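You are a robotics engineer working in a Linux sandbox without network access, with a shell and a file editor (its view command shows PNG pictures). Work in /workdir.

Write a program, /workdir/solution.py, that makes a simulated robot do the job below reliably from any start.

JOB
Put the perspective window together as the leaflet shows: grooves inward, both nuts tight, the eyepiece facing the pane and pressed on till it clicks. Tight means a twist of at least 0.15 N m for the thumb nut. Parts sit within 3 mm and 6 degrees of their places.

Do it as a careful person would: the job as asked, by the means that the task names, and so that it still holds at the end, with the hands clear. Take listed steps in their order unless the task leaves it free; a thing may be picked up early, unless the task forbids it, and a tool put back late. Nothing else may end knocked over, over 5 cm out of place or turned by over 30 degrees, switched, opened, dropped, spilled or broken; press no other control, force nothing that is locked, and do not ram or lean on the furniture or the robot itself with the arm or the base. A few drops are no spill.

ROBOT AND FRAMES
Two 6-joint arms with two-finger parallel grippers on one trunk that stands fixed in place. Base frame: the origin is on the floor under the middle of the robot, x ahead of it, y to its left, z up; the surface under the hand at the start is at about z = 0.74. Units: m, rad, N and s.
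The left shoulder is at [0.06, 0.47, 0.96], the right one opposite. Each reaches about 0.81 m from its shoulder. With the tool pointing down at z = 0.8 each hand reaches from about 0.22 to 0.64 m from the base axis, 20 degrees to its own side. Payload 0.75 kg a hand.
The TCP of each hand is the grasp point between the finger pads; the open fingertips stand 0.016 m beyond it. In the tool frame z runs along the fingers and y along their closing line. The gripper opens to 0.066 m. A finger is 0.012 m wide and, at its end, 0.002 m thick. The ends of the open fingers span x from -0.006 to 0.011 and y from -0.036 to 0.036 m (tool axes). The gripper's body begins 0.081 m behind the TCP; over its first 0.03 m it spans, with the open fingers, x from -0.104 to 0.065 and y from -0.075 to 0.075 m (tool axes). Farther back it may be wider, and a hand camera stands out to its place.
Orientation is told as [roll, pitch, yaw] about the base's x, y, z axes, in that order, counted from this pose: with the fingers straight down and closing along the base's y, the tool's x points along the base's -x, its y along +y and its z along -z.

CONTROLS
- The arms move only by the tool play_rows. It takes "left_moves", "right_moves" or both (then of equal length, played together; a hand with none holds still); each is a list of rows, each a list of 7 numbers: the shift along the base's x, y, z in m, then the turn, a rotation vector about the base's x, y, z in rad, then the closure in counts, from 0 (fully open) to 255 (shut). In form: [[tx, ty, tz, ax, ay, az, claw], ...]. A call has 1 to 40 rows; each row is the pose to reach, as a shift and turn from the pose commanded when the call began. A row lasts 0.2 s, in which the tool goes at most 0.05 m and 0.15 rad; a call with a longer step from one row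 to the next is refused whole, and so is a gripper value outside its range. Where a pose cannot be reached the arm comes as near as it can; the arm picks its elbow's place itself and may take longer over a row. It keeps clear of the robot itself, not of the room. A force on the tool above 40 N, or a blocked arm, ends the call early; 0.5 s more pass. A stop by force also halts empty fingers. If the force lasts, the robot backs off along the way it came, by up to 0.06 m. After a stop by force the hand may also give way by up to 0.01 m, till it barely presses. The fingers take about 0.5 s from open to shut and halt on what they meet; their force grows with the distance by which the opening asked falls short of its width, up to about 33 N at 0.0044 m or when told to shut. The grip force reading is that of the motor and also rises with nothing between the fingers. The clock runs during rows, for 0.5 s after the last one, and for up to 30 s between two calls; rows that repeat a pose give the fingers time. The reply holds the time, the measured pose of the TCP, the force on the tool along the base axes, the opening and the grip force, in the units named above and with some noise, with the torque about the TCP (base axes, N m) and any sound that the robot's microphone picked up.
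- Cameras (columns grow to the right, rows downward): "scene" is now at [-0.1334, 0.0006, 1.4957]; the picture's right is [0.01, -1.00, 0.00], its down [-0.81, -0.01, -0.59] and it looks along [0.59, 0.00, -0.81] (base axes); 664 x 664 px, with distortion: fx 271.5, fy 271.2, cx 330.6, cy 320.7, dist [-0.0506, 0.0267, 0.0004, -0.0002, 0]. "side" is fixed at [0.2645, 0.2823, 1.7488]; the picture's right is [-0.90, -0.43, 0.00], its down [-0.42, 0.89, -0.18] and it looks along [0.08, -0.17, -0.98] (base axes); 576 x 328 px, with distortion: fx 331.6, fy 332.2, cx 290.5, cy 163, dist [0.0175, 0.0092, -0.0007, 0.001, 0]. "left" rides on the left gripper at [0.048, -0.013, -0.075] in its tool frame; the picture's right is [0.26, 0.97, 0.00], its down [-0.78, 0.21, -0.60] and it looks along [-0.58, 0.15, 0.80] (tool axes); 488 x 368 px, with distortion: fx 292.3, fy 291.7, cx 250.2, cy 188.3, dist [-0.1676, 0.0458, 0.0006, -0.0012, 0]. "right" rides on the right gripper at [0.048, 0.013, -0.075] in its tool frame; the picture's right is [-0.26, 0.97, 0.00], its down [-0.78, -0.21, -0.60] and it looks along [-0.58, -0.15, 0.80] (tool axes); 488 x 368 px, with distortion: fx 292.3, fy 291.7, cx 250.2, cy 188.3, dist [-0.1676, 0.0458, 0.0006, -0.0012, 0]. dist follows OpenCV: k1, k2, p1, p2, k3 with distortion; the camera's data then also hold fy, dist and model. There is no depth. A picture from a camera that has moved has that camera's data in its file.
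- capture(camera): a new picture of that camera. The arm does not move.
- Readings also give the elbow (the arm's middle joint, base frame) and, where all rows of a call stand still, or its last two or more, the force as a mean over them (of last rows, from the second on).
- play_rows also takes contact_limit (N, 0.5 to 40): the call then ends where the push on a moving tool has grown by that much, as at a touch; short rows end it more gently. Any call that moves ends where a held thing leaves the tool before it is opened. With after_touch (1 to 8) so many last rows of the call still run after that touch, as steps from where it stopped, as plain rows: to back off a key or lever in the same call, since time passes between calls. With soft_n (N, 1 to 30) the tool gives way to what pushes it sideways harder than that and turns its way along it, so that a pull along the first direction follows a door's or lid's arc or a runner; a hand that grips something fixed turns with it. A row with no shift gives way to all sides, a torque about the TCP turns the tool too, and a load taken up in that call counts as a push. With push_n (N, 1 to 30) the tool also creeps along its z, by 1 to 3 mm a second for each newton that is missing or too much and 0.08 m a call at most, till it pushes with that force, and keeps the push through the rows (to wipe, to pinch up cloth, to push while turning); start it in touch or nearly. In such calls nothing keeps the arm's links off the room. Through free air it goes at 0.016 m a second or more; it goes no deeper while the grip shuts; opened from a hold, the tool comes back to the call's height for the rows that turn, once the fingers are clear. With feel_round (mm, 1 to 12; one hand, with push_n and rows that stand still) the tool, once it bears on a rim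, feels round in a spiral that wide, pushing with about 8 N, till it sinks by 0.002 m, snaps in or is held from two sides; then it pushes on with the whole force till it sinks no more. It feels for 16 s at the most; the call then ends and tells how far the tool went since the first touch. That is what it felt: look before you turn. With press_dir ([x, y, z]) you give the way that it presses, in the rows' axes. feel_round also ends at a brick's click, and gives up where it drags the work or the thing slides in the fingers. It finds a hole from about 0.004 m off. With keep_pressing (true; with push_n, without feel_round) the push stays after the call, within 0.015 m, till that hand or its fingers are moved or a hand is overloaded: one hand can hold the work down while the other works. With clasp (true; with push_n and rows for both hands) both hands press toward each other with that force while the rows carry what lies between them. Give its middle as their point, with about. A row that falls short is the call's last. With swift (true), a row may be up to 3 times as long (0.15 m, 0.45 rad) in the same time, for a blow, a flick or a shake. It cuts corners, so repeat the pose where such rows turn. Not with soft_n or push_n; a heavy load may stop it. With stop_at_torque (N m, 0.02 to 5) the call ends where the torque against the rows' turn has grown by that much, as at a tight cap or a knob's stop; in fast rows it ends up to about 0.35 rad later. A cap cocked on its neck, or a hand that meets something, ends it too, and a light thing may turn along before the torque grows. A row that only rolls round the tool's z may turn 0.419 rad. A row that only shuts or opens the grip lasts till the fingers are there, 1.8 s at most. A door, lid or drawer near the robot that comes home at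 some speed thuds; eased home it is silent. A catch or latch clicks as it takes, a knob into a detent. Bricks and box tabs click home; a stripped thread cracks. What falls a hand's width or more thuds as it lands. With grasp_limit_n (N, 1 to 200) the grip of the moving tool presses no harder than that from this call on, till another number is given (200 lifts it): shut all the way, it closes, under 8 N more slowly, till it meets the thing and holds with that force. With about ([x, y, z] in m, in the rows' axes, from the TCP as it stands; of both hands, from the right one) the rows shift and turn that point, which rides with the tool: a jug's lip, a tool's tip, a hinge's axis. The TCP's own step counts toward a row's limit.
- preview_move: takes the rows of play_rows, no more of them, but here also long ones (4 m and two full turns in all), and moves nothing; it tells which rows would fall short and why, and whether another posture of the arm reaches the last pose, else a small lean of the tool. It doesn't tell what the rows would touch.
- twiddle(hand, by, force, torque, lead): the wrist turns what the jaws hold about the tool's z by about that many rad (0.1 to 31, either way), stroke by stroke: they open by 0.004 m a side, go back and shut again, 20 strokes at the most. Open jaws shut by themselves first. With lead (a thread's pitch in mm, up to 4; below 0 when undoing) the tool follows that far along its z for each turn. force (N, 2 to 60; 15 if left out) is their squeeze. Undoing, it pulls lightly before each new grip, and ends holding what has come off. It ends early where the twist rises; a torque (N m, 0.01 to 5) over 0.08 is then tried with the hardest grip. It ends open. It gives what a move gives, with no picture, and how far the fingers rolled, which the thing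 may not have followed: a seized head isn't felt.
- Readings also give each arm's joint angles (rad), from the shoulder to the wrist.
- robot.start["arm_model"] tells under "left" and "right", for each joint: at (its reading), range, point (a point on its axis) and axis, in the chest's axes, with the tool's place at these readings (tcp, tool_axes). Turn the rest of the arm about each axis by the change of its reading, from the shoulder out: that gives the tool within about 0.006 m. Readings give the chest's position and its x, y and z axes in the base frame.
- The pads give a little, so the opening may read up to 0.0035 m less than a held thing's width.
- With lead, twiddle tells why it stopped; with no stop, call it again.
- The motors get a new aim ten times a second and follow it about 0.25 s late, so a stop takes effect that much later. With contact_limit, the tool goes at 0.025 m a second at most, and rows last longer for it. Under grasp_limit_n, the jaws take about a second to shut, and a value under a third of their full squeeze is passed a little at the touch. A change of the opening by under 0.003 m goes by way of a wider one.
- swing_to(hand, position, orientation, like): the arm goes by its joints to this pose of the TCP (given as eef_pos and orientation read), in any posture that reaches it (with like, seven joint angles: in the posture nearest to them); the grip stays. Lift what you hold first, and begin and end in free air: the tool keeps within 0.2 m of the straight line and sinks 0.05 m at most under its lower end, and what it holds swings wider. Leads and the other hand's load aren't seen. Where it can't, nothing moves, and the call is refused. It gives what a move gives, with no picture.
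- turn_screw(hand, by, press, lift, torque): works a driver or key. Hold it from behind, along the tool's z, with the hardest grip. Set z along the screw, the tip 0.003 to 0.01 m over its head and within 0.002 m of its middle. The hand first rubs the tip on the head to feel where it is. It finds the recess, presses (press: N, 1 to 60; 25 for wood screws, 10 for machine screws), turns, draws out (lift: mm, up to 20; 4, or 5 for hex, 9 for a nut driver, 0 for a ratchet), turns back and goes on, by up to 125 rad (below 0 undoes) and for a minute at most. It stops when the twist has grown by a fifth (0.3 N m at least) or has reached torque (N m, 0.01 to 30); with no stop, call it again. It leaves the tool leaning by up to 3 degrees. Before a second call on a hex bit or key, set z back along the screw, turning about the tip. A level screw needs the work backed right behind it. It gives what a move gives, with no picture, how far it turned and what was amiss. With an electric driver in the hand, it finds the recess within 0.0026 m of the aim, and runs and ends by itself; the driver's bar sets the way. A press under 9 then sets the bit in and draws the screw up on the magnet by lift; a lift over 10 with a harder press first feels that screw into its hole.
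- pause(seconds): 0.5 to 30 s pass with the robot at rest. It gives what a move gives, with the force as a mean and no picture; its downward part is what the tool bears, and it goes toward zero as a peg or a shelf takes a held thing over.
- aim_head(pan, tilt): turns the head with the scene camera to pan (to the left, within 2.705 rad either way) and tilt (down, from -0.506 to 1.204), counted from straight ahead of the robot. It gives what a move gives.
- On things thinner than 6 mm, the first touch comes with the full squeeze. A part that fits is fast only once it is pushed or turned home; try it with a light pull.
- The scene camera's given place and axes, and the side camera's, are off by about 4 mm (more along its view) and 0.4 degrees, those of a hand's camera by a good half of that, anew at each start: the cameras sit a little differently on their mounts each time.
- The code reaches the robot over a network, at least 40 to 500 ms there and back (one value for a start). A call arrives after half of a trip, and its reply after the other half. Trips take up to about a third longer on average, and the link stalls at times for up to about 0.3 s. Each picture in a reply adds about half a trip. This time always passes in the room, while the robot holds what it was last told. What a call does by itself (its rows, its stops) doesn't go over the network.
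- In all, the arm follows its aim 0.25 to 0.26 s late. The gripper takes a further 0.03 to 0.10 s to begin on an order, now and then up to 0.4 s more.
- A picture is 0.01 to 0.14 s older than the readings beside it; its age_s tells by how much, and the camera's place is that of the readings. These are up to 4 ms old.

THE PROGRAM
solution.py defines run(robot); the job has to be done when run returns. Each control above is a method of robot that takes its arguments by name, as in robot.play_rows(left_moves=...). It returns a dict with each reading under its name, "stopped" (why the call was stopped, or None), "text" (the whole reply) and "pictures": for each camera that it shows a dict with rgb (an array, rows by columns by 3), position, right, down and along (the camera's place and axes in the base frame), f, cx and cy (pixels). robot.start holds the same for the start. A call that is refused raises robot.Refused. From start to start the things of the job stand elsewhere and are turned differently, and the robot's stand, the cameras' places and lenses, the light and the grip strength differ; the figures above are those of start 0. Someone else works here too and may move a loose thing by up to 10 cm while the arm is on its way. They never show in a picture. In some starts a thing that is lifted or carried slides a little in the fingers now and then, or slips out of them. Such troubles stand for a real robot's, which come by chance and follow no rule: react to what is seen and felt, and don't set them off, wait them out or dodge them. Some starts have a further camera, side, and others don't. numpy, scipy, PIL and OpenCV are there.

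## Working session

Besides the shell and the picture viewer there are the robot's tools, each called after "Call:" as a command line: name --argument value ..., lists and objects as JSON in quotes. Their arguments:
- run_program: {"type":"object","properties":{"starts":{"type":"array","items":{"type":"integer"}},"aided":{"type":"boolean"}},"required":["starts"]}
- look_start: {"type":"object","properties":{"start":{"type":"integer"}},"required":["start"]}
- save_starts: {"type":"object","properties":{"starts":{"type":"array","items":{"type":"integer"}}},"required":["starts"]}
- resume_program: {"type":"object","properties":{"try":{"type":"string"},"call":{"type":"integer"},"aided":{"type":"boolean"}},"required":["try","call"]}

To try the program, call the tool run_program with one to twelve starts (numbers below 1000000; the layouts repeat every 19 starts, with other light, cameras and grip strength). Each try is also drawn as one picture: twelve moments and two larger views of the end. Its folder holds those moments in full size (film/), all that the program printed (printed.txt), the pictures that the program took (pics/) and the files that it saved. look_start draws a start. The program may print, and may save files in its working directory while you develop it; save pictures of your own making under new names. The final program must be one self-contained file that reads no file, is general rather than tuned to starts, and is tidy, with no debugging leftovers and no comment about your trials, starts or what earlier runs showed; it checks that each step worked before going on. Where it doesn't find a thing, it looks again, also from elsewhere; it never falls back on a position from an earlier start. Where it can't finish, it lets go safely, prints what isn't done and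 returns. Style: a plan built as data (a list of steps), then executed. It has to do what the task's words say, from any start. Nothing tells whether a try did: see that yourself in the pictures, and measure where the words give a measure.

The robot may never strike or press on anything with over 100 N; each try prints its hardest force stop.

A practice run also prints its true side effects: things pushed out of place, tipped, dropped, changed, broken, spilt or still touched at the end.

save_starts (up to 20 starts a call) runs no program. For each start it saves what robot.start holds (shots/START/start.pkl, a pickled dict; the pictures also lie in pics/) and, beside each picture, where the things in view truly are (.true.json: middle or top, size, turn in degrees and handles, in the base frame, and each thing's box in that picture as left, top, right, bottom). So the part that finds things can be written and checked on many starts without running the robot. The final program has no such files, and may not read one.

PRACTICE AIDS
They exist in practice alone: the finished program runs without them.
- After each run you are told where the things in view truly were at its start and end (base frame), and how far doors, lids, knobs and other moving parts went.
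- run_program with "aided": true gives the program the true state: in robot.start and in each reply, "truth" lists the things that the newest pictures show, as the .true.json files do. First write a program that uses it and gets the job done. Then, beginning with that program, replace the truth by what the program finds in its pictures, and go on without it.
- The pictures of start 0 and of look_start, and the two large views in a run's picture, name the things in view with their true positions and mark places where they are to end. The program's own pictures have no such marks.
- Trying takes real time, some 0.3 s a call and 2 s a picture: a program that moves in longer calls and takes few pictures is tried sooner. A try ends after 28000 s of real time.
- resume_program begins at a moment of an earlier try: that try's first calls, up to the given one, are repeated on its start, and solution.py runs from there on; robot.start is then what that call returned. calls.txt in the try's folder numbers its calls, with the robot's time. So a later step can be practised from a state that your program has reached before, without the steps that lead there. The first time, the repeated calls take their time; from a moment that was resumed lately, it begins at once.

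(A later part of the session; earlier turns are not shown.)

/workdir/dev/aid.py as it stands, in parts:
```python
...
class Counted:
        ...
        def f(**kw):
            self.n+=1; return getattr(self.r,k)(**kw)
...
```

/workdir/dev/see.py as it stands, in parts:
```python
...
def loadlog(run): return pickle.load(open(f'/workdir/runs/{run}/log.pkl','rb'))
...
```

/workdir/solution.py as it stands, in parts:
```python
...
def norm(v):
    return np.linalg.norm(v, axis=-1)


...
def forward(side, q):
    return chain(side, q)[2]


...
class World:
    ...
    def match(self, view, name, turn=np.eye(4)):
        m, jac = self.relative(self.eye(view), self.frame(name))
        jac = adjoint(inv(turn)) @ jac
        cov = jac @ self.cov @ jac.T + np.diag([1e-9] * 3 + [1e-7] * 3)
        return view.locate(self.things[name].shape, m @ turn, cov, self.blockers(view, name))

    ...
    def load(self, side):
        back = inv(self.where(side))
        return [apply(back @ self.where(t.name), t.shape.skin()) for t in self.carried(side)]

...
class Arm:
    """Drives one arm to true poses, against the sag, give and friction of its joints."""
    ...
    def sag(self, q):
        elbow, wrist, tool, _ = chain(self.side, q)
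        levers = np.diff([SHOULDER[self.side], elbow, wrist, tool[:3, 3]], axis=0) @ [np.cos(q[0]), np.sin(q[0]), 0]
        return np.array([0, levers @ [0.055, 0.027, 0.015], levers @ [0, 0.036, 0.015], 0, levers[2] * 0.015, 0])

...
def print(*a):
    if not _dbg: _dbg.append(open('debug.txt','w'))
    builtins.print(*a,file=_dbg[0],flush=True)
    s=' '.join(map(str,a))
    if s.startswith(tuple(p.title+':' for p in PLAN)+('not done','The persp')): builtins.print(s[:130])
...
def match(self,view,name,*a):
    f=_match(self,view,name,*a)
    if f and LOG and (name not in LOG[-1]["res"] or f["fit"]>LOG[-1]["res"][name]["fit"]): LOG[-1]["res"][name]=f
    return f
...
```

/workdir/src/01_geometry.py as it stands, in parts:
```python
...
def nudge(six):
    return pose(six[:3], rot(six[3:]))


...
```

```bash
cd /workdir && python - <<'P'
import pickle,numpy as np,re,glob
from solution import *
from builtins import print
np.set_printoptions(precision=1,suppress=True,linewidth=220)
class A: pass
for d,s in (('035_start109','left'),('035_start108','right'),('033_start99','left'),('033_start95','right')):
    C=pickle.load(open('runs/'+d+'/calls.pkl','rb'))
    a=A(); a.side=s; last=None; out=[]
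    for c in C:
        m=c['kw'].get(s+'_moves',[])
        if len(m)>=9 and len(c['kw'])==1 and np.allclose(m[-1],m[-2]) and np.allclose(m[-1][:6],m[-9][:6],atol=1e-6) and not c['r']['stopped']:
            t=float(re.match(r't: ([\d.]+)',c['r']['text'])[1]); q=c['rd'][s]; r=(q-c['aim'][s]-Arm.sag(a,q))*1000
            if last is None or abs(q-last).max()>.1: out.append([t,q,[]])
            out[-1][2].append(r); last=q
    print(d,s)
    for t,q,r in out: print('  ',t,np.round(q[[1,2,4]],2).tolist(),len(r),np.mean(r,0)[[1,2,4]],np.std(r,0)[[1,2,4]])
P
```

```text
035_start109 left
   95.5 [0.93, 0.92, 0.94] 1 [-3.7  1.6  2.7] [0. 0. 0.]
   167.3 [0.66, 1.03, 1.78] 1 [-3.3 -3.9 -0. ] [0. 0. 0.]
   173.1 [0.74, 1.17, 1.58] 4 [-3.5  3.  -1.5] [1.8 2.6 3. ]
   196.2 [0.65, 1.21, 0.83] 6 [-2.   0.4 -1. ] [3.9 4.6 2.6]
   260.4 [0.54, 1.17, 1.43] 1 [-7.   7.3 -2.2] [0. 0. 0.]
   266.3 [0.63, 1.3, 1.21] 3 [-2.3 -3.  -1.7] [1.  1.8 3.4]
   282.4 [0.57, 1.27, 1.16] 9 [-3.1  4.9 -2. ] [0.7 2.4 3.8]
   592.7 [0.8, 1.3, 1.03] 4 [-4.1  6.6 -7.7] [1.3 3.1 2. ]
   614.1 [0.68, 0.96, 1.11] 3 [-9.4 15.3 -5.3] [ 9.6 13.7  8.7]
   872.9 [0.55, 1.68, 0.92] 6 [-15.8  18.6  -4.6] [1.1 2.1 2.1]
   897.6 [0.69, 0.87, 1.58] 16 [-20.6  33.7 -12.1] [1.5 4.9 4. ]
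035_start108 right
   115.2 [0.53, 1.71, 0.66] 1 [ 1.6 -8.3  2.2] [0. 0. 0.]
   133.2 [0.63, 1.72, 0.56] 1 [-2.8 -1.2  7.1] [0. 0. 0.]
   375.2 [0.6, 1.26, 1.5] 1 [-4.7  1.7 -0.5] [0. 0. 0.]
   381.4 [0.7, 1.32, 1.36] 1 [ 4.  -8.5  5.1] [0. 0. 0.]
   412.1 [0.61, 1.0, 1.17] 16 [ 3.5 -1.6  0.9] [3.7 7.2 6.3]
   568.8 [0.42, 1.94, 1.03] 1 [-2.2  2.   2.4] [0. 0. 0.]
   574.2 [0.52, 1.94, 0.93] 3 [-4.6  2.4  1.5] [0.8 2.1 3. ]
   611.0 [0.79, 0.84, 1.3] 15 [-1.3 -0.8  0.3] [4.5 7.4 4.6]
   677.8 [0.71, 1.0, 1.14] 50 [ 1.2 -4.8  4.6] [4.9 9.3 5.6]
   942.0 [0.73, 0.88, 1.27] 107 [-0.5 -1.2  1.7] [3.3 8.2 6.2]
   1938.3 [0.64, 1.02, 1.47] 15 [ 2.1 -3.4  1. ] [2.9 4.2 4.8]
033_start99 left
   68.7 [0.7, 1.42, 1.05] 3 [ 0.2  3.3 -2.8] [1.  1.3 2.3]
   86.1 [0.55, 1.76, 0.86] 1 [-3.4 10.9  2.7] [0. 0. 0.]
   197.5 [0.71, 1.37, 0.74] 2 [-2.4  3.8 -2.7] [0.3 2.5 0.1]
   268.0 [0.31, 1.68, 0.8] 1 [ 6.6 -4.5 -1.8] [0. 0. 0.]
   274.1 [0.45, 1.78, 0.61] 2 [ 1.9 -3.7 -2.7] [1.4 1.4 0.9]
   291.5 [0.89, 0.85, 1.04] 10 [ 0.9  2.3 -1.9] [4.  6.5 4.4]
   360.7 [0.99, 0.72, 1.12] 5 [ 3.9  4.4 -2.7] [1.5 8.  7. ]
   376.1 [1.03, 0.61, 1.2] 10 [-0.7  2.7 -1.7] [ 3.1 11.1  6.3]
   441.9 [0.46, 1.32, 1.39] 1 [-2.6  6.6 -1.8] [0. 0. 0.]
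   448.7 [0.55, 1.45, 1.16] 1 [-0.9  4.3  0.6] [0. 0. 0.]
   460.2 [0.72, 1.02, 1.43] 13 [ 1.4  1.2 -1.8] [3.2 8.5 7. ]
   1079.1 [0.4, 1.98, 0.79] 1 [ 3.3  5.3 -1.1] [0. 0. 0.]
   1084.8 [0.49, 2.0, 0.69] 5 [-5.2 14.4  0.5] [1.6 2.1 2.7]
   1107.0 [0.67, 0.92, 1.56] 6 [-8.7 15.4 -7.4] [1.9 3.9 1.6]
   1157.0 [0.7, 0.93, 1.53] 14 [ 3.4 -0.5 -1.3] [2.4 7.3 5.3]
033_start95 right
   73.6 [0.79, 1.26, 0.77] 2 [ 0.1  3.7 -5.2] [3.3 4.6 6.7]
   90.2 [0.68, 1.53, 0.61] 1 [-1.3  1.8  6.1] [0. 0. 0.]
   150.3 [0.79, 1.15, 1.04] 2 [-0.9 -2.7 -0.9] [1.7 3.9 1.2]
   166.1 [0.78, 1.24, 0.95] 1 [ 1.  -8.5  4.8] [0. 0. 0.]
   186.8 [0.84, 1.07, 1.09] 3 [ 1.4 -1.4 -2.2] [2.2 5.  1.6]
   464.1 [0.54, 1.37, 1.5] 1 [-3.3  2.3 -7.6] [0. 0. 0.]
   469.6 [0.64, 1.44, 1.36] 4 [ 1.2 -0.   0.6] [0.3 4.2 4.6]
   504.5 [0.72, 0.82, 1.23] 22 [ 3.4  1.7 -1.1] [3.5 7.1 4.4]
   605.6 [0.71, 0.73, 1.31] 13 [ 2.8  5.  -2.1] [5.8 8.  6.1]
   688.2 [0.73, 0.72, 1.33] 1 [7.9 3.2 7.8] [0. 0. 0.]
   696.8 [0.71, 0.82, 1.22] 17 [ 4.9  2.4 -0.6] [1.3 7.8 6.3]
   791.7 [0.66, 1.53, 1.35] 2 [-2.3  4.9 -3.5] [0.2 1.  0.3]
   812.1 [0.76, 0.83, 1.2] 4 [-1.6  1.1  0.5] [0.5 6.5 4.3]
   860.9 [0.83, 1.16, 1.13] 5 [ 0.6 -4.5  0.8] [2.  6.5 3.3]
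   885.3 [0.83, 0.63, 1.67] 21 [-5.9  1.2 -2.1] [13.  11.6  7.5]
   963.6 [0.9, 0.55, 1.72] 5 [-20.2  -3.1  -1. ] [4.2 6.9 3.9]
   978.5 [0.96, 0.45, 1.79] 5 [-24.    0.6  -3.7] [11.5 19.6 11.4]
```

```bash
cd /workdir && python - <<'P'
import pickle,numpy as np,re,glob
from collections import Counter
from solution import *
from builtins import print
np.set_printoptions(precision=1,suppress=True,linewidth=220)
class A: pass
C=pickle.load(open('runs/035_start109/calls.pkl','rb')); a=A(); a.side=s='left'
for c in C:
    r=c['r']; t=float(re.match(r't: ([\d.]+)',r['text'])[1])
    if 585<t<875 and ('left_moves' in c['kw'] or c['kw'].get('hand')=='left'):
        q=c['rd'][s]; print(t,c['c'],len(c['kw'].get('left_moves',[])),(q-c['aim'][s]-Arm.sag(a,q))*1000,np.round(c['aim'][s],2).tolist(),[l for l in r['text'].split('\n') if not re.match(r'(t:|left|right|chest|head)',l)])
K=Counter()
for d in sorted(glob.glob('runs/03[345]*')):
    try: C=pickle.load(open(d+'/calls.pkl','rb'))
    except Exception: continue
    for c in C:
        for l in c['r']['text'].split('\n'):
            if not re.match(r'(t:|left_|right_|left joints|right joints|chest|head)',l): K[re.sub(r'[\d.]+','N',l)[:260]]+=1
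for k,v in K.most_common(): print(v,k)
print(C[5]['r'].keys())
P
```

```text
587.9 play_rows 12 [  5.  -12.5  10.6   0.3  -3.9   5.9] [-0.51, 0.86, 1.0, -0.27, 1.32, -1.27] []
592.7 play_rows 16 [ 1.2 -2.1  2.7  0.  -7.5 -2.9] [-0.79, 0.78, 1.28, 0.56, 1.03, -1.63] []
595.1 play_rows 6 [  6.9 -15.7   8.4   0.6  -2.9  -4.6] [-0.8, 0.86, 1.28, 0.59, 0.97, -1.68] []
597.5 play_rows 9 [ 2.2 -5.5 10.9  1.  -4.5 -5.4] [-0.79, 0.85, 1.28, 0.59, 0.97, -1.68] []
600.0 play_rows 9 [ 4.  -4.   4.7 -1.1 -9.2 -0.5] [-0.8, 0.85, 1.28, 0.59, 0.98, -1.68] []
602.4 play_rows 9 [ 5.2 -4.8  8.  -1.3 -9.7 -3.3] [-0.8, 0.85, 1.28, 0.59, 0.98, -1.68] []
603.9 play_rows 3 [ 4.3 -5.7  9.5 -2.6 -8.5 -4.5] [-0.8, 0.85, 1.28, 0.59, 0.98, -1.68] []
606.1 play_rows 8 [  4.5   9.1   6.3   0.5  -7.9 -11.4] [-0.8, 0.79, 1.29, 0.57, 1.02, -1.64] []
614.1 play_rows 29 [ -3.1 -23.   34.4  -0.7 -17.5  -4.1] [-1.13, 0.68, 0.91, 0.21, 1.12, -0.41] []
628.6 play_rows 5 [ -2.   -9.6 -11.8 -11.5   4.8  15.4] [-1.12, 0.7, 0.98, 0.23, 1.04, -0.44] []
631.1 play_rows 9 [ 2.2 -3.1  7.9  0.8 -0.5 -0.7] [-1.13, 0.69, 0.99, 0.22, 1.03, -0.43] []
633.6 play_rows 9 [ 2.1 -2.1  3.5 -1.5  2.1  1. ] [-1.13, 0.69, 0.98, 0.22, 1.03, -0.43] []
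637.6 play_rows 7 [  3.  -16.   -0.4  -0.9  -2.1   2.9] [-1.13, 0.71, 1.0, 0.22, 1.02, -0.44] []
639.0 play_rows 3 [  2.9 -15.4  -0.5  -0.8  -2.6   2.7] [-1.13, 0.71, 1.0, 0.22, 1.02, -0.44] []
641.6 play_rows 10 [ 3.7 17.5  2.3 -1.6  7.   0.6] [-1.13, 0.66, 0.9, 0.21, 1.13, -0.41] []
646.5 play_rows 15 [ -7.6   5.4 -11.9   3.5   0.6  -4.4] [-0.21, -0.38, 1.87, 0.04, 1.64, -0.18] []
842.0 play_rows 14 [  0.3 -18.4  22.1   3.5  -4.8  -4.2] [-0.73, 0.26, 1.64, -0.19, 0.99, 0.82] []
866.0 play_rows 7 [  2.  -20.9  11.    0.8  -7.3  -8.8] [-0.81, 0.35, 1.75, 0.04, 1.02, 1.09] []
872.9 play_rows 25 [ -1.8 -16.7  18.8  -0.8  -5.4  -5.4] [-0.87, 0.55, 1.65, 0.04, 0.92, -0.84] []
2230 stops so far: N
464 stops so far: N, the hardest at N N
19 stopped in row N (right hand): the torque grew by the amount asked; the commanded pose is now the measured one
18 stopped in row N (left hand): the torque grew by the amount asked; the commanded pose is now the measured one
7 heard: snap
6 stopped in row N (right hand): the arm was blocked (hand on something outside); the commanded pose is now the measured one
5 stopped in row N (left hand): the arm was blocked (hand on something outside); the commanded pose is now the measured one
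3 the right wrist leant on something, up to N N
2 stopped in row N (right hand): the force on the tool passed its limit at N N (the readings are from after the stop); the commanded pose is now the measured one
1 stopped in row N (left hand): the arm was blocked (hand on the other arm); the commanded pose is now the measured one
1 stopped in row N (left hand): the held thing left the tool; the commanded pose is now the measured one
1 heard: thud, thud
1 heard: thud
1 stopped (right hand): the held thing left the tool; the commanded pose is now the measured one
dict_keys(['stopped', 'text', 't', 'left_eef_pos', 'left_orientation', 'left_force', 'left_torque', 'left_width', 'left_gripper_force', 'left_joint angles', 'left_elbow', 'right_eef_pos', 'right_orientation', 'right_force', 'right_torque', 'right_width', 'right_gripper_force', 'right_joint angles', 'right_elbow', "left joints allow a turn about the tool's z of", 'chest position', 'chest axes', 'head pan, tilt'])
```

```bash
cd /workdir && python - <<'P'
import pickle,numpy as np,re,glob
from solution import *
from builtins import print
np.set_printoptions(precision=1,suppress=True,linewidth=220)
class A: pass
C=pickle.load(open('runs/035_start109/calls.pkl','rb')); a=A(); a.side=s='left'; last=None
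for c in C:
    r=c['r']; t=float(re.match(r't: ([\d.]+)',r['text'])[1])
    if 585<t<900:
        q=c['rd'][s]; d=(forward(s,q-Arm.sag(a,q))-forward(s,c['aim'][s]))[:3,3]*1000
        if last is None or norm(d-last)>.7 or r['stopped']: print(t,c['c'],[k for k in c['kw'] if 'moves' in k],c['kw'].get('hand'),d,forward(s,q)[:3,3]*1000,bool(r['stopped']))
        last=d
P
```

```text
587.9 play_rows ['left_moves'] None [1.1 2.7 3.8] [508.4 161.2 818.6] False
592.7 play_rows ['left_moves'] None [ 0.7 -0.4  0.3] [500.6 153.9 800.6] False
595.1 play_rows ['left_moves'] None [2.6 2.6 6.2] [500.4 153.6 765.3] False
597.5 play_rows ['left_moves'] None [-0.6  2.1  0. ] [498.6 155.7 763. ] False
600.0 play_rows ['left_moves'] None [1.4 0.7 0.7] [500.8 153.4 763.5] False
602.4 play_rows ['left_moves'] None [1.1 1.8 0.2] [499.9 154.6 762.8] False
603.9 play_rows ['left_moves'] None [0.3 1.8 0.2] [499.1 154.6 762.8] False
606.1 play_rows ['left_moves'] None [-0.2  3.1 -6.7] [497.5 156.2 787. ] False
614.1 play_rows ['left_moves'] None [-3.6  2.   2.4] [355.4 -68.3 956.2] False
625.7 play_rows ['right_moves'] None [-2.1  1.8  2.8] [356.9 -68.5 956.6] False
628.6 play_rows ['left_moves'] None [-2.  -2.9  9.6] [359.7 -71.3 931.9] False
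631.1 play_rows ['left_moves'] None [ 0.7  2.1 -1. ] [359.3 -68.8 927.9] False
633.6 play_rows ['left_moves'] None [ 0.5  1.5 -0.3] [359.1 -70.1 929.1] False
637.6 play_rows ['left_moves'] None [ 1.8 -0.  10.2] [358.5 -70.2 919.3] False
641.6 play_rows ['left_moves'] None [  1.3   2.2 -12.4] [358.3 -69.3 955. ] False
646.5 play_rows ['left_moves'] None [ 2.4 -1.7  2.3] [ 303.5  423.9 1083.5] False
652.8 play_rows ['right_moves'] None [ 1.  -1.4  1.4] [ 302.1  424.2 1082.6] False
671.2 play_rows ['right_moves'] None [-0.  -0.9  0.6] [ 301.1  424.7 1081.9] False
829.4 play_rows ['right_moves'] None [-0.7 -0.3  1.4] [ 300.4  425.3 1082.7] True
842.0 play_rows ['left_moves'] None [-3.4  4.1  1.3] [382.5 140.8 935.8] False
844.8 play_rows ['right_moves'] None [-3.1  3.6  1.8] [382.8 140.3 936.2] False
850.4 play_rows ['right_moves'] None [-2.7  3.1  2.2] [383.2 139.8 936.6] True
866.0 play_rows ['left_moves'] None [0.3 1.1 5.9] [353.6 173.6 866.2] False
872.9 play_rows ['left_moves'] None [-3.   2.   2.9] [351.7 134.4 801.7] False
875.3 play_rows ['left_moves'] None [-2.7 -0.3  8. ] [352.8 132.5 766.5] False
877.8 play_rows ['left_moves'] None [-2.7  0.9  3.6] [350.9 132.7 765.1] False
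880.2 play_rows ['left_moves'] None [-2.7  3.2  1.9] [351.9 134.7 762. ] False
882.6 play_rows ['left_moves'] None [-2.7  2.   3.3] [352.6 132.4 763.1] False
885.1 play_rows ['left_moves'] None [-3.1  3.5  2.5] [352.  134.4 761.3] False
887.6 play_rows ['left_moves'] None [-2.4  2.2  2.9] [352.6 132.9 761.7] False
891.1 play_rows ['left_moves'] None [-4.9  5.2 -6.8] [351.9 134.3 785.3] False
897.6 play_rows ['left_moves'] None [-4.1  1.1  2.3] [424.3  73.9 955.2] False
```

```bash
cd /workdir && cut -c1-200 runs/035_start111/debug.txt | awk '/tighten the first nut True/{f=1} f' | head -32; echo; cut -c1-200 runs/035_start110/debug.txt | awk '/start the first nut True/{f=1} f' | head -24;  echo; cut -c1-200 runs/035_start108/debug.txt | awk '/tighten the first nut True/{f=1} f' | head -10; grep -h '^\*\*' runs/035_start1{10,11}/debug.txt | cut -c1-170
```

```text
** tighten the first nut True base [387.  25.] -103 est [  2.9  -3.7 -13.8] first nut [0.1 0.5 0. ] -100 real 1112 cpu 143
== checkpoint 8 call 349 t 934.5
carry nut 2 right 0.05 [ 0.  0. -1.]
start the second nut: the nut 2 has slipped out of the fingers
** start the second nut False base [387.  25.] -103 est [  2.9  -3.4 -12.3] first nut [0.1 0.5 0. ] -100 real 1145 cpu 146
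== checkpoint 8 call 362 t 967.2
   [969.0] swing_to {'hand': 'left', 'position': [0.3054186079198419, 0.42116483907242075, 1.0832617452542297], 'orientation': [0.008987294359067938, -0.023279747371727222, -0.015484347675692591], 'li
start the second nut: the nut 2 is not where it was
** start the second nut False base [387.  25.] -103 est [  2.9  -3.5 -11.9] first nut [0.1 0.5 0. ] -100 real 1194 cpu 155
== checkpoint 8 call 379 t 1008.0
carry nut 2 right 0.01 [-0.  0. -1.]
nut 2:0.79/0 base:0.95/0 [-0.8 -0.4 15.7] [-0.3  0.9 -0.5] [ 0.3  0.3  0.2  6.6 10.1 68.7]
     at [ 0.3 -0.1  6.4] [-0.5  1.3  0.4] 
   sits nut 2:0.83/1 base:0.95/0 [-0.2  0.3 -0.2 -4.   1.9  0. ] [ 0.5  0.5  0.4 12.8 13.3 30. ]
** start the second nut True base [387.  25.] -103 est [  2.7  -3.5 -11. ] second nut [0.2 0.1 6. ] -150 real 1288 cpu 169
== checkpoint 9 call 415 t 1087.7
     stroke 0.15 [ 1.2  0.5 -1.7] 2.7141060744812795 [-0.1, 0.18, 0.13] [2.8, 4.3, 17.6] 
     stroke 0.15 [ 0.2 -0.7 -2. ] 2.7088024875737786 [0.2, -0.04, 0.17] [-5.4, -5.7, 7.6] 
     stroke 0.15 [ 0.   0.5 -2. ] 2.7086542820313753 [-0.03, 0.02, 0.14] [0.1, -0.5, 10.1] 
     stroke 0.15 [-1.  -0.3 -1.8] 2.7137355626437616 [0.02, 0.15, 0.17] [3.3, 3.2, 11.1] 
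     stroke 0.15 [-0.3 -0.1 -1.7] 2.7095030671570886 [-0.04, -0.1, 0.16] [1.5, 1.6, 12.0] 
     stroke 0.15 [-0.4  0.  -0.8] 2.7075715034535315 [0.0, 0.07, 0.13] [0.6, 0.5, 10.7] 
   [1250.7] play_rows {'stop_at_torque': 0.15} stopped: stopped in row 36 (right hand): the torque grew by the amount asked; the commanded pose is now the measured one | 
     stroke 0.15 [-0.7  0.9 -0.8] 2.3472803700307097 [-0.01, -0.13, -0.27] [-4.3, -2.6, -1.0] 
   [1286.7] play_rows {'stop_at_torque': 0.27} stopped: stopped in row 9 (right hand): the torque grew by the amount asked; the commanded pose is now the measured one | 
     stroke 0.27 [-0.1 -0.1  0.5] -2.3857410119926086 [0.06, -0.09, -0.23] [-2.4, -3.6, -0.1] 
   sits nut 2:0.84/0 base:0.95/0 [-0.1  0.2 -0.2  0.3  3.6 -0. ] [ 0.6  0.3  0.4 13.9 11.8 30. ]
** tighten the second nut True base [386.  24.] -104 est [ 3.2 -3.1 -3.5] second nut [-0.4  0.5  0. ] -175 real 1595 cpu 173
== checkpoint 10 call 482 t 1292.0
carry post left 0.11 [-0.  0. -1.]
post:0.60/3 base:0.75/0 [ 4.2  1.  47.4] [ 132.  -142.2    0.2] [0.2 0.2 0.3 2.5 2.8 7.3]
post:0.55/0 base:0.79/0 [ 1.4  1.6 19.2] [ 138.8 -132.     0.6] [0.2 0.2 0.3 2.4 3.7 7.1]

** start the first nut True base [397.   5.] 32 est [-4.9  3.1  2.6] first nut [ 0.4 -0.1  6. ] -174 real 829 cpu 136
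== checkpoint 7 call 322 t 739.0
     stroke 0.15 [-0.3  0.8 -1.8] 2.709692162576309 [-0.28, 0.0, 0.17] [2.8, 6.3, 14.3] 
     stroke 0.15 [-0.4  1.  -1.8] 2.7104932603867833 [-0.24, 0.07, 0.17] [2.1, 4.4, 14.8] 
     stroke 0.15 [-0.3  0.5 -0.1] 2.708507900177943 [-0.22, 0.04, 0.16] [0.6, -0.8, 12.1] 
     stroke 0.15 [-0.2  0.8 -0.9] 2.7116259940676564 [-0.2, 0.06, 0.18] [4.2, 4.9, 13.4] 
     stroke 0.15 [-0.6  1.  -0.5] 2.7061922295149063 [-0.14, 0.03, 0.16] [-0.5, -0.4, 12.1] 
     stroke 0.15 [-0.7  0.4  0.3] 2.7060619684178775 [-0.24, 0.02, 0.17] [3.1, 6.4, 13.2] 
   [911.7] play_rows {'stop_at_torque': 0.15} stopped: stopped in row 38 (right hand): the torque grew by the amount asked; the commanded pose is now the measured one | 
     stroke 0.15 [-0.5  0.5 -1.5] 2.6745353189817855 [-0.01, -0.12, -0.15] [-1.1, -1.1, -0.4] 
tighten the first nut: the fingers did not close on the nut 1
** tighten the first nut False base [397.   5.] 32 est [-6.   3.1  2.1] first nut [ 0.4 -0.1  0. ] 167 real 1145 cpu 139
== checkpoint 7 call 387 t 940.1
   [994.0] play_rows {'stop_at_torque': 0.15} stopped: stopped in row 5 (right hand): the torque grew by the amount asked; the commanded pose is now the measured one | 
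     stroke 0.15 [ 0.3  0.3 -4.7] -2.2781096542053523 [0.03, -0.07, -0.27] [-1.1, -2.1, 0.2] 
   [1026.1] play_rows {'stop_at_torque': 0.27} stopped: stopped in row 12 (right hand): the torque grew by the amount asked; the commanded pose is now the measured one | 
     stroke 0.27 [-0.6 -0.8 -3.5] -2.220347282383929 [-0.05, -0.02, -0.05] [0.1, 0.9, 1.4] 
   sits nut 1:0.87/0 base:0.63/1 [-0.   0.1  0.5 -4.4  1.1  0. ] [ 0.5  0.3  0.3 11.3 10.3 30. ]
** tighten the first nut True base [397.   5.] 32 est [-4.4  2.  -1.8] first nut [ 0.4 -0.1  0. ] 161 real 1258 cpu 152
== checkpoint 8 call 432 t 1031.1
carry nut 2 left 0.04 [ 0.  0. -1.]
nut 2:0.95/0 base:0.93/0 [ 0.7 -0.5 15.4] [-6.3 -1.6  1.5] [ 0.3  0.3  0.2  8.8  7.  70.5]
     at [-0.2 -0.4  9.5] [-1.4 -0.9 -2.5] 
     at [-0.4  0.4  6.2] [4.9 0.9 2.1] 

** tighten the first nut True base [362.  14.] -98 est [-2.8  0.1 -2.2] first nut [0.5 0.5 0. ] -29 real 2170 cpu 227
== checkpoint 8 call 766 t 1814.4
carry nut 2 left 0.41 [-0.6  0.  -0.8]
start the second nut: the nut 2 is not where it was
** start the second nut False base [362.  14.] -98 est [-2.7  0.5 -2.2] first nut [0.5 0.5 0. ] -29 real 2186 cpu 230
== checkpoint 8 call 772 t 1830.9
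carry nut 2 left 0.43 [ 0.4 -0.3 -0.9]
nut 2:0.81/0 base:0.81/1 [ 0.3 -0.4 16.5] [-0.5  3.5 -0.8] [ 0.3  0.3  0.2  5.2  5.  23.6]
     at [-0.8  0.2  6.7] [ 5.2  3.1 -5.3] 
   sits nut 2:0.90/0 base:0.78/0 [-0.1 -0.2  0.7  3.2 -7.5 -0. ] [ 0.6  0.3  0.5 12.3 10.3 30. ]
** find the parts True base [485. -68.] 36 est [-5.6 -1.6  3.8] real 58 cpu 17
** set the base within reach True base [403.   2.] 32 est [-4.8  1.2  1.3] real 163 cpu 39
** stand the first upright in the base True base [395.   2.] 33 est [-5.4  2.7 -9.6] first upright [-0.   0.2  0. ] -1 real 321 cpu 62
** stand the second upright in the base True base [398.   6.] 32 est [-5.6  2.7 -2.1] second upright [ 0.9 -0.6  0. ] 0 real 488 cpu 87
** slide the pane down the grooves True base [397.   5.] 32 est [-5.   3.2  1. ] pane [-0.9 -0.3  0. ] 180 real 604 cpu 104
** lay the rail over the studs True base [397.   5.] 32 est [-6.   3.1  0.7] rail [-0.9 -0.3  0. ] 0 real 760 cpu 125
** start the first nut True base [397.   5.] 32 est [-4.9  3.1  2.6] first nut [ 0.4 -0.1  6. ] -174 real 829 cpu 136
** tighten the first nut False base [397.   5.] 32 est [-6.   3.1  2.1] first nut [ 0.4 -0.1  0. ] 167 real 1145 cpu 139
** tighten the first nut True base [397.   5.] 32 est [-4.4  2.  -1.8] first nut [ 0.4 -0.1  0. ] 161 real 1258 cpu 152
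** start the second nut True base [397.   5.] 32 est [-4.5  2.3  1.2] second nut [-0.8 -0.2  6. ] 11 real 1327 cpu 158
** tighten the second nut True base [397.   5.] 32 est [-5.   2.8  1.9] second nut [-0.2  0.7  0. ] -21 real 1637 cpu 162
** stand the post in the base True base [396.   5.] 32 est [-5.   3.3 -0.4] post [-0.4  0.4  0. ] 180 real 1777 cpu 182
** press the eyepiece on True base [396.   5.] 32 est [-4.7  3.2 -1.2] eyepiece [-0.4  0.4  0. ] 180 real 1887 cpu 195
** take the hands away True base [396.   5.] 32 est [-4.7  3.2 -1.2] eyepiece [-0.4  0.4  0. ] 180 real 1893 cpu 195
** find the parts True base [466. 118.] -97 est [-0.7 -3.1 11. ] real 52 cpu 16
** set the base within reach True base [389.  25.] -104 est [ 1.5 -1.9  6.6] real 229 cpu 51
** stand the first upright in the base True base [389.  26.] -103 est [ 1.1 -3.1 -2.4] first upright [-0.5 -1.   0. ] 0 real 312 cpu 65
** stand the second upright in the base True base [388.  27.] -103 est [ 3.  -3.5 -9. ] second upright [-0.1 -0.4  0. ] 0 real 429 cpu 88
** slide the pane down the grooves True base [387.  25.] -103 est [  2.7  -3.8 -10.6] pane [ 0.4 -0.7  0. ] -180 real 572 cpu 109
** lay the rail over the studs True base [387.  25.] -103 est [ 2.5 -3.7 -9.1] rail [0.1 0.3 0. ] 179 real 671 cpu 126
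** start the first nut True base [387.  25.] -103 est [  3.2  -3.3 -12.1] first nut [0.1 0.5 6. ] -75 real 795 cpu 139
** tighten the first nut True base [387.  25.] -103 est [  2.9  -3.7 -13.8] first nut [0.1 0.5 0. ] -100 real 1112 cpu 143
** start the second nut False base [387.  25.] -103 est [  2.9  -3.4 -12.3] first nut [0.1 0.5 0. ] -100 real 1145 cpu 146
** start the second nut False base [387.  25.] -103 est [  2.9  -3.5 -11.9] first nut [0.1 0.5 0. ] -100 real 1194 cpu 155
** start the second nut True base [387.  25.] -103 est [  2.7  -3.5 -11. ] second nut [0.2 0.1 6. ] -150 real 1288 cpu 169
** tighten the second nut True base [386.  24.] -104 est [ 3.2 -3.1 -3.5] second nut [-0.4  0.5  0. ] -175 real 1595 cpu 173
** stand the post in the base True base [385.  23.] -104 est [ 2.8 -2.9 -1.2] post [-0.5  0.3  0. ] 90 real 1749 cpu 190
** press the eyepiece on True base [385.  23.] -103 est [  3.4  -3.5 -11.9] eyepiece [-0.2 -0.4  0. ] 0 real 1881 cpu 209
** take the hands away True base [385.  23.] -103 est [  3.4  -3.5 -11.9] eyepiece [-0.2 -0.4  0. ] 0 real 1891 cpu 211
```

```bash
cd /workdir && python - <<'P'
import pickle,numpy as np,re,glob
from solution import *
from builtins import print
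np.set_printoptions(precision=1,suppress=True,linewidth=220)
for d,a,b in (('035_start111',934,975),('035_start110',908,945)):
  C=pickle.load(open(f'runs/{d}/calls.pkl','rb')); s='right'
  for c in C:
    r=c['r']; t=float(re.match(r't: ([\d.]+)',r['text'])[1])
    if a<t<b: print(t,c['c'],[k for k in c['kw'] if 'moves' in k],forward(s,c['rd'][s])[:3,3]*1000,r[s+'_width'],r[s+'_gripper_force'],r[s+'_force'],r.get('heard'),r['stopped'])
P
python dev/see.py 035_start111 | awk '$2>930 && $2<1030' | cut -c1-200; python dev/see.py 035_start110 | awk '$2>905 && $2<950'| cut -c1-200; cat dev/slides.py | head -20
```

```text
934.5 play_rows ['left_moves'] [ 455.8 -135.8 1040.3] 0.0658 0.0 [0.0, 0.0, 0.1] None None
940.8 play_rows ['left_moves'] [ 455.8 -135.8 1040.3] 0.0658 0.1 [0.0, 0.3, -0.7] None None
944.0 play_rows ['right_moves'] [ 273.8 -119.1  840.7] 0.0658 0.1 [1.0, 0.6, 3.2] None None
953.8 play_rows ['right_moves'] [223.1 -69.6 801. ] 0.0488 0.0 [0.0, 3.1, -3.3] None None
955.5 play_rows ['right_moves'] [222.  -70.8 800.7] 0.0488 0.1 [0.8, 0.2, 2.0] None None
958.1 play_rows ['right_moves'] [220.1 -74.9 759.1] 0.0488 0.0 [-1.6, -2.9, 4.1] None None
960.7 play_rows ['right_moves'] [221.1 -71.9 759.7] 0.0488 0.1 [1.1, 1.5, -1.7] None None
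963.3 play_rows ['right_moves'] [220.7 -71.9 760.2] 0.0488 0.0 [0.7, 1.0, -0.8] None None
964.8 play_rows ['right_moves'] [220.2 -72.7 760.3] 0.0237 32.7 [-1.0, -2.8, -0.6] None None
967.2 play_rows ['right_moves'] [219.3 -73.9 784.4] 0.0 25.3 [0.4, -1.0, -6.9] None None
969.0 swing_to [] [219.3 -73.5 784.9] 0.0 26.0 [0.3, -2.4, 0.1] None stopped (right hand): the held thing left the tool; the commanded pose is now the measured one
970.0 swing_to [] [219.  -74.  784.9] 0.0 25.3 [-0.1, -1.9, 0.5] None None
973.9 play_rows ['right_moves'] [217.1 -75.6 937.1] 0.0 25.5 [0.4, 0.5, -5.2] None None
911.7 play_rows ['right_moves'] [301.    8.6 914.1] 0.0229 33.5 [-1.1, -1.1, -0.4] None stopped in row 38 (right hand): the torque grew by the amount asked; the commanded pose is now the measured one
912.6 swing_to [] [301.    8.5 914.2] 0.0229 33.0 [-1.5, -4.0, 0.1] None None
914.1 play_rows ['right_moves'] [301.4   9.  914.3] 0.0488 0.1 [1.5, 2.5, -0.8] None None
916.8 play_rows ['right_moves'] [301.    7.7 951.5] 0.0488 0.0 [1.5, 2.5, -4.4] None None
925.5 play_rows ['right_moves'] [302.4   9.6 942.1] 0.0488 0.2 [-0.3, 0.4, 1.3] None None
928.0 play_rows ['right_moves'] [301.5   7.8 939.9] 0.0488 0.1 [-5.3, -11.5, -3.0] None None
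933.4 play_rows ['left_moves'] [301.7   8.2 940. ] 0.0488 0.0 [-2.3, -4.3, -0.7] None None
935.7 play_rows ['right_moves'] [302.    9.3 927.8] 0.0488 0.1 [7.7, 14.2, 0.1] None None
938.4 play_rows ['right_moves'] [300.7   8.  924.6] 0.0488 0.0 [-2.5, -2.2, -1.6] None None
940.1 play_rows ['right_moves'] [301.5   8.7 924.5] 0.0 22.5 [1.0, 2.0, -0.8] None None
941.3 swing_to [] [301.5   8.7 924.6] 0.0 23.3 [1.0, 2.1, -0.2] None None
942.6 play_rows ['left_moves'] [301.6   8.7 924.6] 0.0 23.9 [0.5, 2.3, -0.8] None None
944.1 play_rows ['left_moves'] [301.6   8.7 924.7] 0.0 23.0 [1.1, 1.7, -1.5] None None
84 934.5 right base:0.73/0 upright holder:0.92/0 post:0.72/0 upright 1:0.59/1 upright 2:0.72/0 rail:0.78/5 nut 1:0.86/0
85 944.0 right nut 2:0.86/0 base:0.96/4
86 955.5 right nut 2:0.80/0
87 967.2 right 
88 979.5 scene base:0.92/0 rail rest:0.65/0 upright holder:0.95/0 pane holder:0.93/0 post:0.64/0 eyepiece:0.65/0 upright 1:0.64/2 upright 2:0.86/0 rail:0.85/0 pane:0.38/1 nut 1:0.59/0 nut 2:0.80/0
89 979.5 left upright holder:0.77/0 base:0.53/2
90 979.5 left upright holder:0.79/0 base:0.53/0
91 988.7 right base:0.76/0 upright holder:0.92/0 post:0.71/3 nut 2:0.90/1 upright 1:0.58/1 upright 2:0.73/1 rail:0.76/4 nut 1:0.84/1
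92 991.7 right base:0.76/0 upright holder:0.92/1 post:0.71/0 nut 2:0.84/0 upright 1:0.60/1 upright 2:0.73/0 rail:0.77/1 nut 1:0.88/0
93 997.0 right nut 2:0.07/5 base:0.79/2
94 1008.0 left base:0.81/0 rail rest:0.64/4 nut 2:0.15/5 upright 2:0.62/2 pane:0.69/0
95 1015.5 scene base:0.92/0 rail rest:0.65/0 upright holder:0.94/0 pane holder:0.90/0 post:0.70/0 eyepiece:0.65/0 upright 1:0.64/1 upright 2:0.86/0 rail:0.83/0 pane:0.35/0 nut 1:0.60/0 nut 2:0.90/0
96 1015.5 left upright holder:0.76/0 base:0.52/0 upright 1:0.55/0
97 1015.5 left upright holder:0.76/0 base:0.52/0 upright 1:0.54/0
98 1025.3 right base:0.76/0 upright holder:0.92/0 post:0.70/1 nut 2:0.95/1 upright 1:0.62/1 upright 2:0.76/0 rail:0.79/1 nut 1:0.87/1
99 1028.4 right base:0.76/0 upright holder:0.92/0 post:0.71/0 nut 2:0.97/0 upright 1:0.62/0 upright 2:0.75/0 rail:0.79/0 nut 1:0.86/0
93 928.0 right base:0.93/0 nut 1:0.78/1 rail:0.74/20
94 928.0 left upright holder:0.97/1 nut 2:0.98/0
95 933.4 left base:0.81/2 rail rest:0.77/3 upright holder:0.82/0 upright 1:0.84/4 upright 2:0.65/3 rail:0.83/3 nut 1:0.46/10
from dev.see import *
import sys
np.set_printoptions(precision=0,suppress=True,linewidth=200)
CZ={'upright':.0775,'pane':.0595,'rail':.005,'nut':.007,'post':.029,'eyepiece':.02}
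for run in sys.argv[1:]:
    L=loadlog(run); out=[]; last=None
    for i,e in enumerate(L):
        s=e['before']; names=list(s['th']); held=[(n,p,a) for n,(p,a,*_) in s['th'].items() if p in SIDES]
        if not held: last=None
        for n,p,a in held:
            if e.get('truth'):
                k=6+names.index(n); kind=n.rstrip(' 12'); tool=forward(p,s['rd'][p]+s['x'][6*SIDES.index(p):][:6])
                m=tool@a@nudge(s['x'][6*k:6*k+6])
                c=[t for t in e['truth'] if TN.get(t['name'],t['name'])==kind]
                if not c: continue
                t=min(c,key=lambda t:norm(np.array(t['centre'])-m[:3,3]))
                d=apply(inv(tool),t['centre'])*1000; d0=apply(inv(tool),apply(m,(0,0,CZ[kind])))*1000
                if norm(d-d0)>45: continue
                if last is None or last[0]!=n: out.append([n,d,[]]); 
                out[-1][2].append(round(float(d[2]-out[-1][1][2]))); last=(n,d)
```

```bash
cd /workdir && python dev/see.py 035_start110 3 1.3 92 93 95 && python - <<'P'
from dev.see import *
from dev.nutfit import setw
np.set_printoptions(precision=1,suppress=True,linewidth=220)
L=loadlog('035_start110')
for i in range(89,100):
    e=L[i]; s=e['before']; print(i,e['t'],e['cam'],'xl',s['x'][:6]*1000,'xr',s['x'][6:12]*1000,'lens',s['x'][18:21]*1000,'base',(s['th']['base'][1]@nudge(s['x'][42:48]))[:3,3]*1000,s['x'][45:48]*1000,{n:(round(f['fit'],2),round(f['surprise'])) for n,f in e['res'].items() if n in('base','rail','nut 1')})
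P
sed -n 1,200p src/05_view.py
```

```text
89 729.1 right xl [-11.7   4.3   0.5  34.5  23.  -75.5] xr [ 10.8   2.2  -1.9 -26.1  26.5 -30. ] lens [-0.7 -0.1 -1.4] base [390.8   4.9 739.6] [0.2 0.1 0.6] {'base': (0.9, 0), 'rail': (0.8, 0), 'nut 1': (0.98, 6)}
90 739.0 right xl [-11.7   4.5   0.4  34.8  22.8 -75.6] xr [ 10.8   2.5  -2.8 -26.4  27.2 -29.7] lens [-0.7 -0.1 -1.5] base [390.9   4.9 739.6] [ 0.1 -0.1 -0.1] {'base': (0.9, 0), 'rail': (0.77, 0), 'nut 1': (0.89, 1)}
91 749.8 right xl [-11.6   4.5   0.4  34.8  22.8 -75.6] xr [ 10.7   2.4  -2.9 -26.5  27.3 -29.8] lens [-0.7 -0.1 -1.5] base [391.2   5.  739.5] [ 0.3  0.1 -0.4] {'base': (0.93, 2), 'nut 1': (0.76, 3), 'rail': (0.64, 1)}
92 749.8 left xl [-11.4   4.5   0.4  34.8  22.8 -75.6] xr [ 10.5   3.4  -3.2 -26.2  26.2 -30.3] lens [-0.7 -0.1 -1.5] base [391.2   5.  739.6] [0.1 0.3 0.2] {}
93 928.0 right xl [-11.5   4.6  -0.7  35.8  23.1 -74.9] xr [ 10.3   3.5  -3.3 -26.4  26.3 -30.6] lens [-0.7 -0.1 -1.5] base [391.4   4.9 739.6] [-0.2  0.   0.3] {'base': (0.93, 0), 'nut 1': (0.78, 1), 'rail': (0.74, 20)}
94 928.0 left xl [-11.4   4.6  -0.7  35.8  23.1 -74.9] xr [ 10.1  14.4   6.  -25.8  25.7 -31.4] lens [-0.7 -0.1 -1.5] base [389.5   3.2 739.6] [ 0.1 -0.1  3. ] {}
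95 933.4 left xl [-11.4   4.6  -1.2  35.9  23.6 -74.6] xr [ 10.   14.4   6.  -25.8  25.7 -31.4] lens [-0.7 -0.1 -1.5] base [389.5   3.1 739.6] [ 0.1 -0.1  2.9] {'base': (0.81, 2), 'rail': (0.83, 3), 'nut 1': (0.46, 10)}
96 956.4 scene xl [-11.    3.8  -1.6  34.7  23.2 -75. ] xr [ 10.5  17.4   5.7 -25.2  17.6 -25.3] lens [-0.7 -0.1 -1.5] base [390.3   4.4 739.5] [-0.1  0.2 -3.5] {'base': (0.79, 0), 'rail': (0.58, 1), 'nut 1': (0.39, 0)}
97 956.4 left xl [-10.9   3.8  -1.5  34.5  22.9 -75.1] xr [ 10.4  17.5   5.5 -25.7  17.6 -25.8] lens [-0.7 -0.1 -1.6] base [391.6   5.1 739.5] [0.1 0.1 3.2] {}
98 962.5 left xl [-11.7   2.5  -3.1  35.1  26.9 -73.5] xr [ 10.4  17.5   5.5 -25.7  17.6 -25.7] lens [-0.7 -0.1 -1.6] base [391.7   5.2 739.5] [0.  0.1 3.2] {'base': (0.89, 2), 'rail': (0.79, 1)}
99 965.5 left xl [ -9.7   6.2  -4.5  35.3  25.8 -73.5] xr [ 10.3  17.6   5.3 -25.5  17.3 -25.5] lens [-0.7 -0.1 -1.5] base [392.3   5.4 739.5] [-0.1  0.2 -4.1] {'base': (0.89, 0), 'rail': (0.77, 1)}
# ---------------------------------------------------------------- pictures

def merit(found):
    return found['fit'] - 0.004 * found['surprise']


def recognised(found):
    return bool(found) and found['fit'] > 0.45 and found['surprise'] < 30 and found['count'] > 25


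class View:
    """One picture with its lens; `m` is always a thing's pose in the camera's frame."""

    def __init__(self, camera, picture):
        self.camera, self.rgb = camera, np.asarray(picture['rgb'])
        self.focal = np.array([picture['f'], picture.get('fy', picture['f'])])
        self.centre = np.array([picture['cx'], picture['cy']])
        self.dist = np.array(picture.get('dist', np.zeros(5)), float)
        axes = np.array([picture[k] for k in ('right', 'down', 'along')], float).T
        self.given = pose(picture['position'], Rotation.from_matrix(axes).as_matrix())
        self.size = np.array(self.rgb.shape[1::-1])
        mix = np.array([[0.33, 0.34, 0.33], [1.1, -1.1, 0], [0.3, 0.3, -0.6]], np.float32)
        tones = cv2.GaussianBlur(self.rgb.astype(np.float32) @ mix.T, (0, 0), 0.7)
        self.slopes = cv2.Scharr(tones, -1, 1, 0) / 32, cv2.Scharr(tones, -1, 0, 1) / 32

    def pixels(self, points):
        depth = np.maximum(points[..., 2], 1e-3)
        x, y = points[..., 0] / depth, points[..., 1] / depth
        r2 = np.minimum(x * x + y * y, 4)
        k1, k2, p1, p2 = self.dist[:4]
        scale = 1 + r2 * (k1 + k2 * r2) + 2 * (p2 * x + p1 * y)
        return np.stack([(x * scale + p2 * r2) * self.focal[0] + self.centre[0],
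                         (y * scale + p1 * r2) * self.focal[1] + self.centre[1]], -1)

    def shows(self, points, blockers=()):
        """Which points, in the camera's frame, lie in the picture and are not covered."""
        uv = self.pixels(points)
        ok = (points[:, 2] > 0.02) & (uv > 3).all(1) & (uv < self.size - 4).all(1)
        for shape, m, grow in blockers:
            back = inv(m)
            ok[ok] = ~shape.hides(apply(back, points[ok]), back[:3, 3], grow)
        return ok

    def outline(self, shape, m, blockers, every=1):
        """The edge points in sight; for each its normal in the picture, and 1 or -1 if that points to the dark."""
        marks = shape.edges(inv(m)[:3, 3])[::every]
        itself = [] if shape.bars else [(shape, m, -0.0002)]
        marks = marks[self.shows(apply(m, marks[:, :3]), [*itself, *blockers])]
        points = marks[:, :3]
        uv = self.pixels(apply(m, points))
        run, darker = (self.pixels(apply(m, points + way * 1e-4)) - uv for way in (marks[:, 3:6], marks[:, 6:]))
        normals = run[:, ::-1] * [-1, 1] / (norm(run)[:, None] + 1e-12)
        return points, np.c_[normals, np.sign(np.sum(normals * darker, 1))]

    def rates(self, m, points):
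        """How the points move in the picture per unit of shift and turn of their thing."""
        uv = self.pixels(apply(m, points))
        return uv, np.stack([self.pixels(apply(m @ nudge(e), points)) - uv for e in np.eye(6) * 1e-5], -1) / 1e-5

    def contrast(self, uv, normals):
        """Strength of an edge across each normal, at several pixels for each."""
        gx, gy = (cv2.remap(g, uv.astype(np.float32), None, cv2.INTER_LINEAR) for g in self.slopes)
        nx, ny, dark = normals.astype(np.float32).T[:, :, None, None]
        across = gx * nx + gy * ny
        return np.maximum(norm(across) - 0.7 * norm(gy * nx - gx * ny), 0) * ((across * dark)[..., 0] <= 0)

    def nearest_edges(self, uv, normals, reach):
        steps = np.arange(-int(2 * reach) - 2, int(2 * reach) + 3) * 0.5
        g = self.contrast(uv[:, None] + steps[:, None] * normals[:, None, :2], normals)
        inner = g[:, 1:-1]
        strength = np.where((inner >= g[:, :-2]) & (inner > g[:, 2:]), inner ** 2 / (inner ** 2 + 16), 0)
        i, j = np.arange(len(g)), (strength * np.exp(-(steps[1:-1] / reach) ** 2)).argmax(1)
        a, b, c = g[i, j], g[i, j + 1], g[i, j + 2]
        return steps[j + 1] + 0.25 * np.clip((a - c) / np.minimum(a - 2 * b + c, -1e-6), -1, 1), strength[i, j]

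    def refine(self, shape, m, expected, trust, blockers, reaches):
        """Draws the model onto the nearest edges. Gives the pose, its information and the share that fits."""
        for reach in reaches:
            points, normals = self.outline(shape, m, blockers)
            if len(points) < 12:
                return None
            uv, rates = self.rates(m, points)
            jac = np.einsum('ni,nij->nj', normals[:, :2], rates)
            offset, strength = self.nearest_edges(uv, normals, reach)
            prior, step = between(expected, m), np.zeros(6)
            for _ in range(3):
                weight = strength / (1 + ((offset - jac @ step) / (0.35 * reach)) ** 2) ** 2
                weight *= 1 / (0.25 + weight.sum() / 250)
                info = jac.T @ (jac * weight[:, None])
                step = np.linalg.solve(info + trust, jac.T @ (weight * offset) - trust @ prior)
            m = m @ nudge(step)
        miss = offset - jac @ step
        return {'pose': m, 'info': info, 'pull': jac.T @ (weight * miss), 'count': len(miss),
                'fit': float(np.mean(strength * (abs(miss) < 0.9)))}

    def locate(self, shape, expected, cov, blockers):
        """The best match of a shape among the poses that the covariance allows."""
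        points, normals = self.outline(shape, expected, blockers)
        if len(points) < 12:
            return None
        trust = np.linalg.inv(cov)
        some = slice(None, None, 1 + len(points) // 160)
        uv, rates = self.rates(expected, points[some])
        root = np.linalg.cholesky(cov)
        _, spread, modes = np.linalg.svd((rates @ root).reshape(-1, 6) / np.sqrt(len(uv)), full_matrices=False)
        starts = [expected]
        if spread[0] > 1.0:
            modes = modes[spread > 0.6]
            rng = np.random.default_rng(0)
            draws = rng.normal(0, 1.25, (int(np.clip(np.prod(np.maximum(2.5 * spread, 1)) * 12, 60, 4000)), len(modes)))
            shifts = rates @ root @ modes.T

            def rating(draws):
                g = self.contrast(uv[:, None] + (shifts @ draws.T).transpose(0, 2, 1), normals[some])
                return (g / (g + 5)).mean(0) - 0.004 * np.sum(draws ** 2, 1)

            for _ in range(2):
                best = draws[np.argsort(-rating(draws))[:30]]
                draws = np.repeat(best, 20, 0)
                draws = np.vstack([best, draws + rng.normal(0, 1, draws.shape) * 1.2 / spread[:len(modes)].clip(2)])
            picks = []
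            for draw in draws[np.argsort(-rating(draws))[:150]]:
                if len(picks) < 3 and all(norm((draw - p) * spread[:len(modes)]) > 2.5 for p in picks):
                    picks.append(draw)
            starts = [expected @ nudge(root @ modes.T @ p) for p in picks]
        found = [self.refine(shape, m, expected, trust, blockers, (3, 2.5, 2, 1.5, 1.5)) for m in starts]
        found = [f for f in found if f]
        for f in found:
            off = between(expected, f['pose'])
            f['surprise'], f['spread'] = float(off @ trust @ off), spread[0]
        return max(found, key=merit, default=None)
```

View /tmp/m.png

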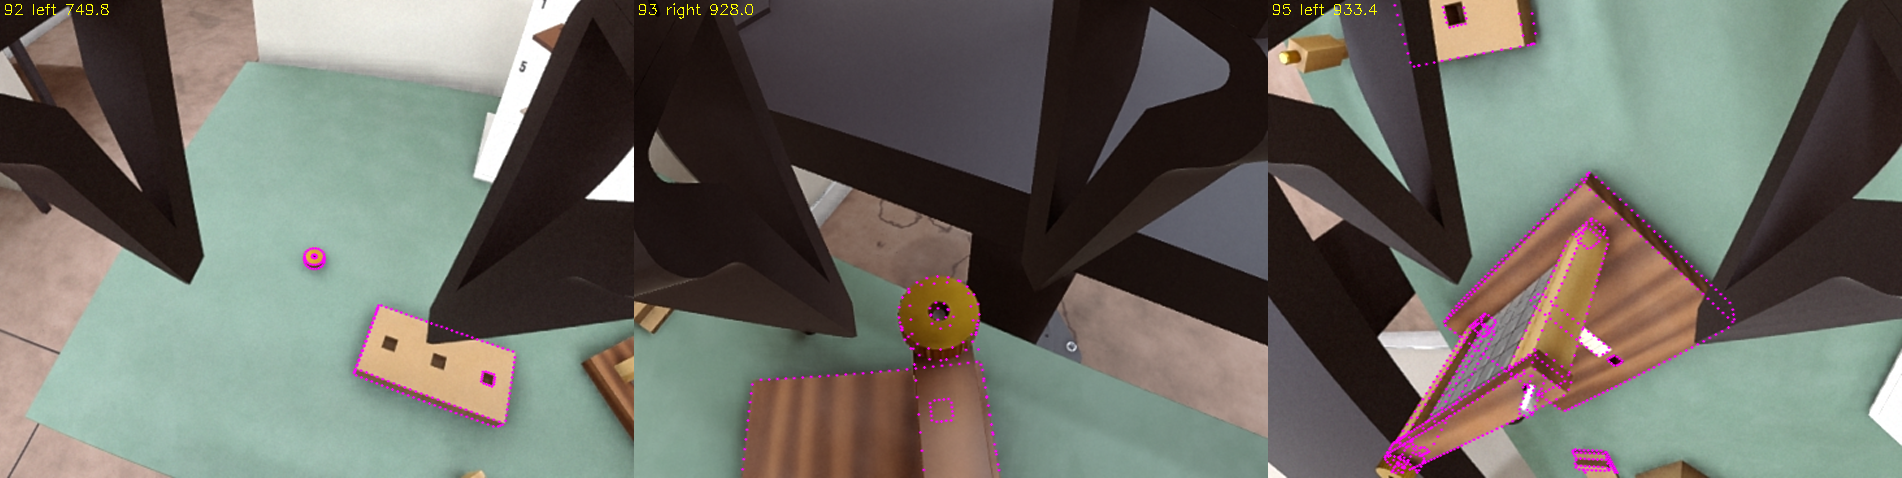

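```bash
cd /workdir && cat dev/ed.py && python dev/see.py 035_start108 | awk '$2>500 && $2<530' | cut -c1-200
```

```text
def sub(f,a,b):
    import glob
    f=glob.glob('/workdir/src/'+f+'*')[0] if f[:2].isdigit() else f
    s=open(f).read(); assert s.count(a)==1,(f,a,s.count(a)); open(f,'w').write(s.replace(a,b))
def cut(f,a,b,new):
    """replace from the start of a up to (not including) b"""
    import glob
    f=glob.glob('/workdir/src/'+f+'*')[0] if f[:2].isdigit() else f
    s=open(f).read(); assert s.count(a)==1,(f,a,s.count(a)); i=s.index(a); j=s.index(b,i+len(a)) if b else len(s)
    open(f,'w').write(s[:i]+new+s[j:])
53 507.9 left base:0.97/3 nut 1:0.73/1 pane:0.82/5 upright 2:0.66/0
54 518.1 right rail rest:0.29/13 rail:0.05/0
55 529.1 scene base:0.95/0 upright holder:0.90/0 pane holder:0.94/0 post:0.71/0 nut 1:0.92/0 nut 2:0.90/0 upright 1:0.74/1 upright 2:0.82/1 pane:0.45/0 rail rest:0.71/9
56 529.1 left post:0.81/1 nut 1:0.97/0 upright holder:0.92/1
```

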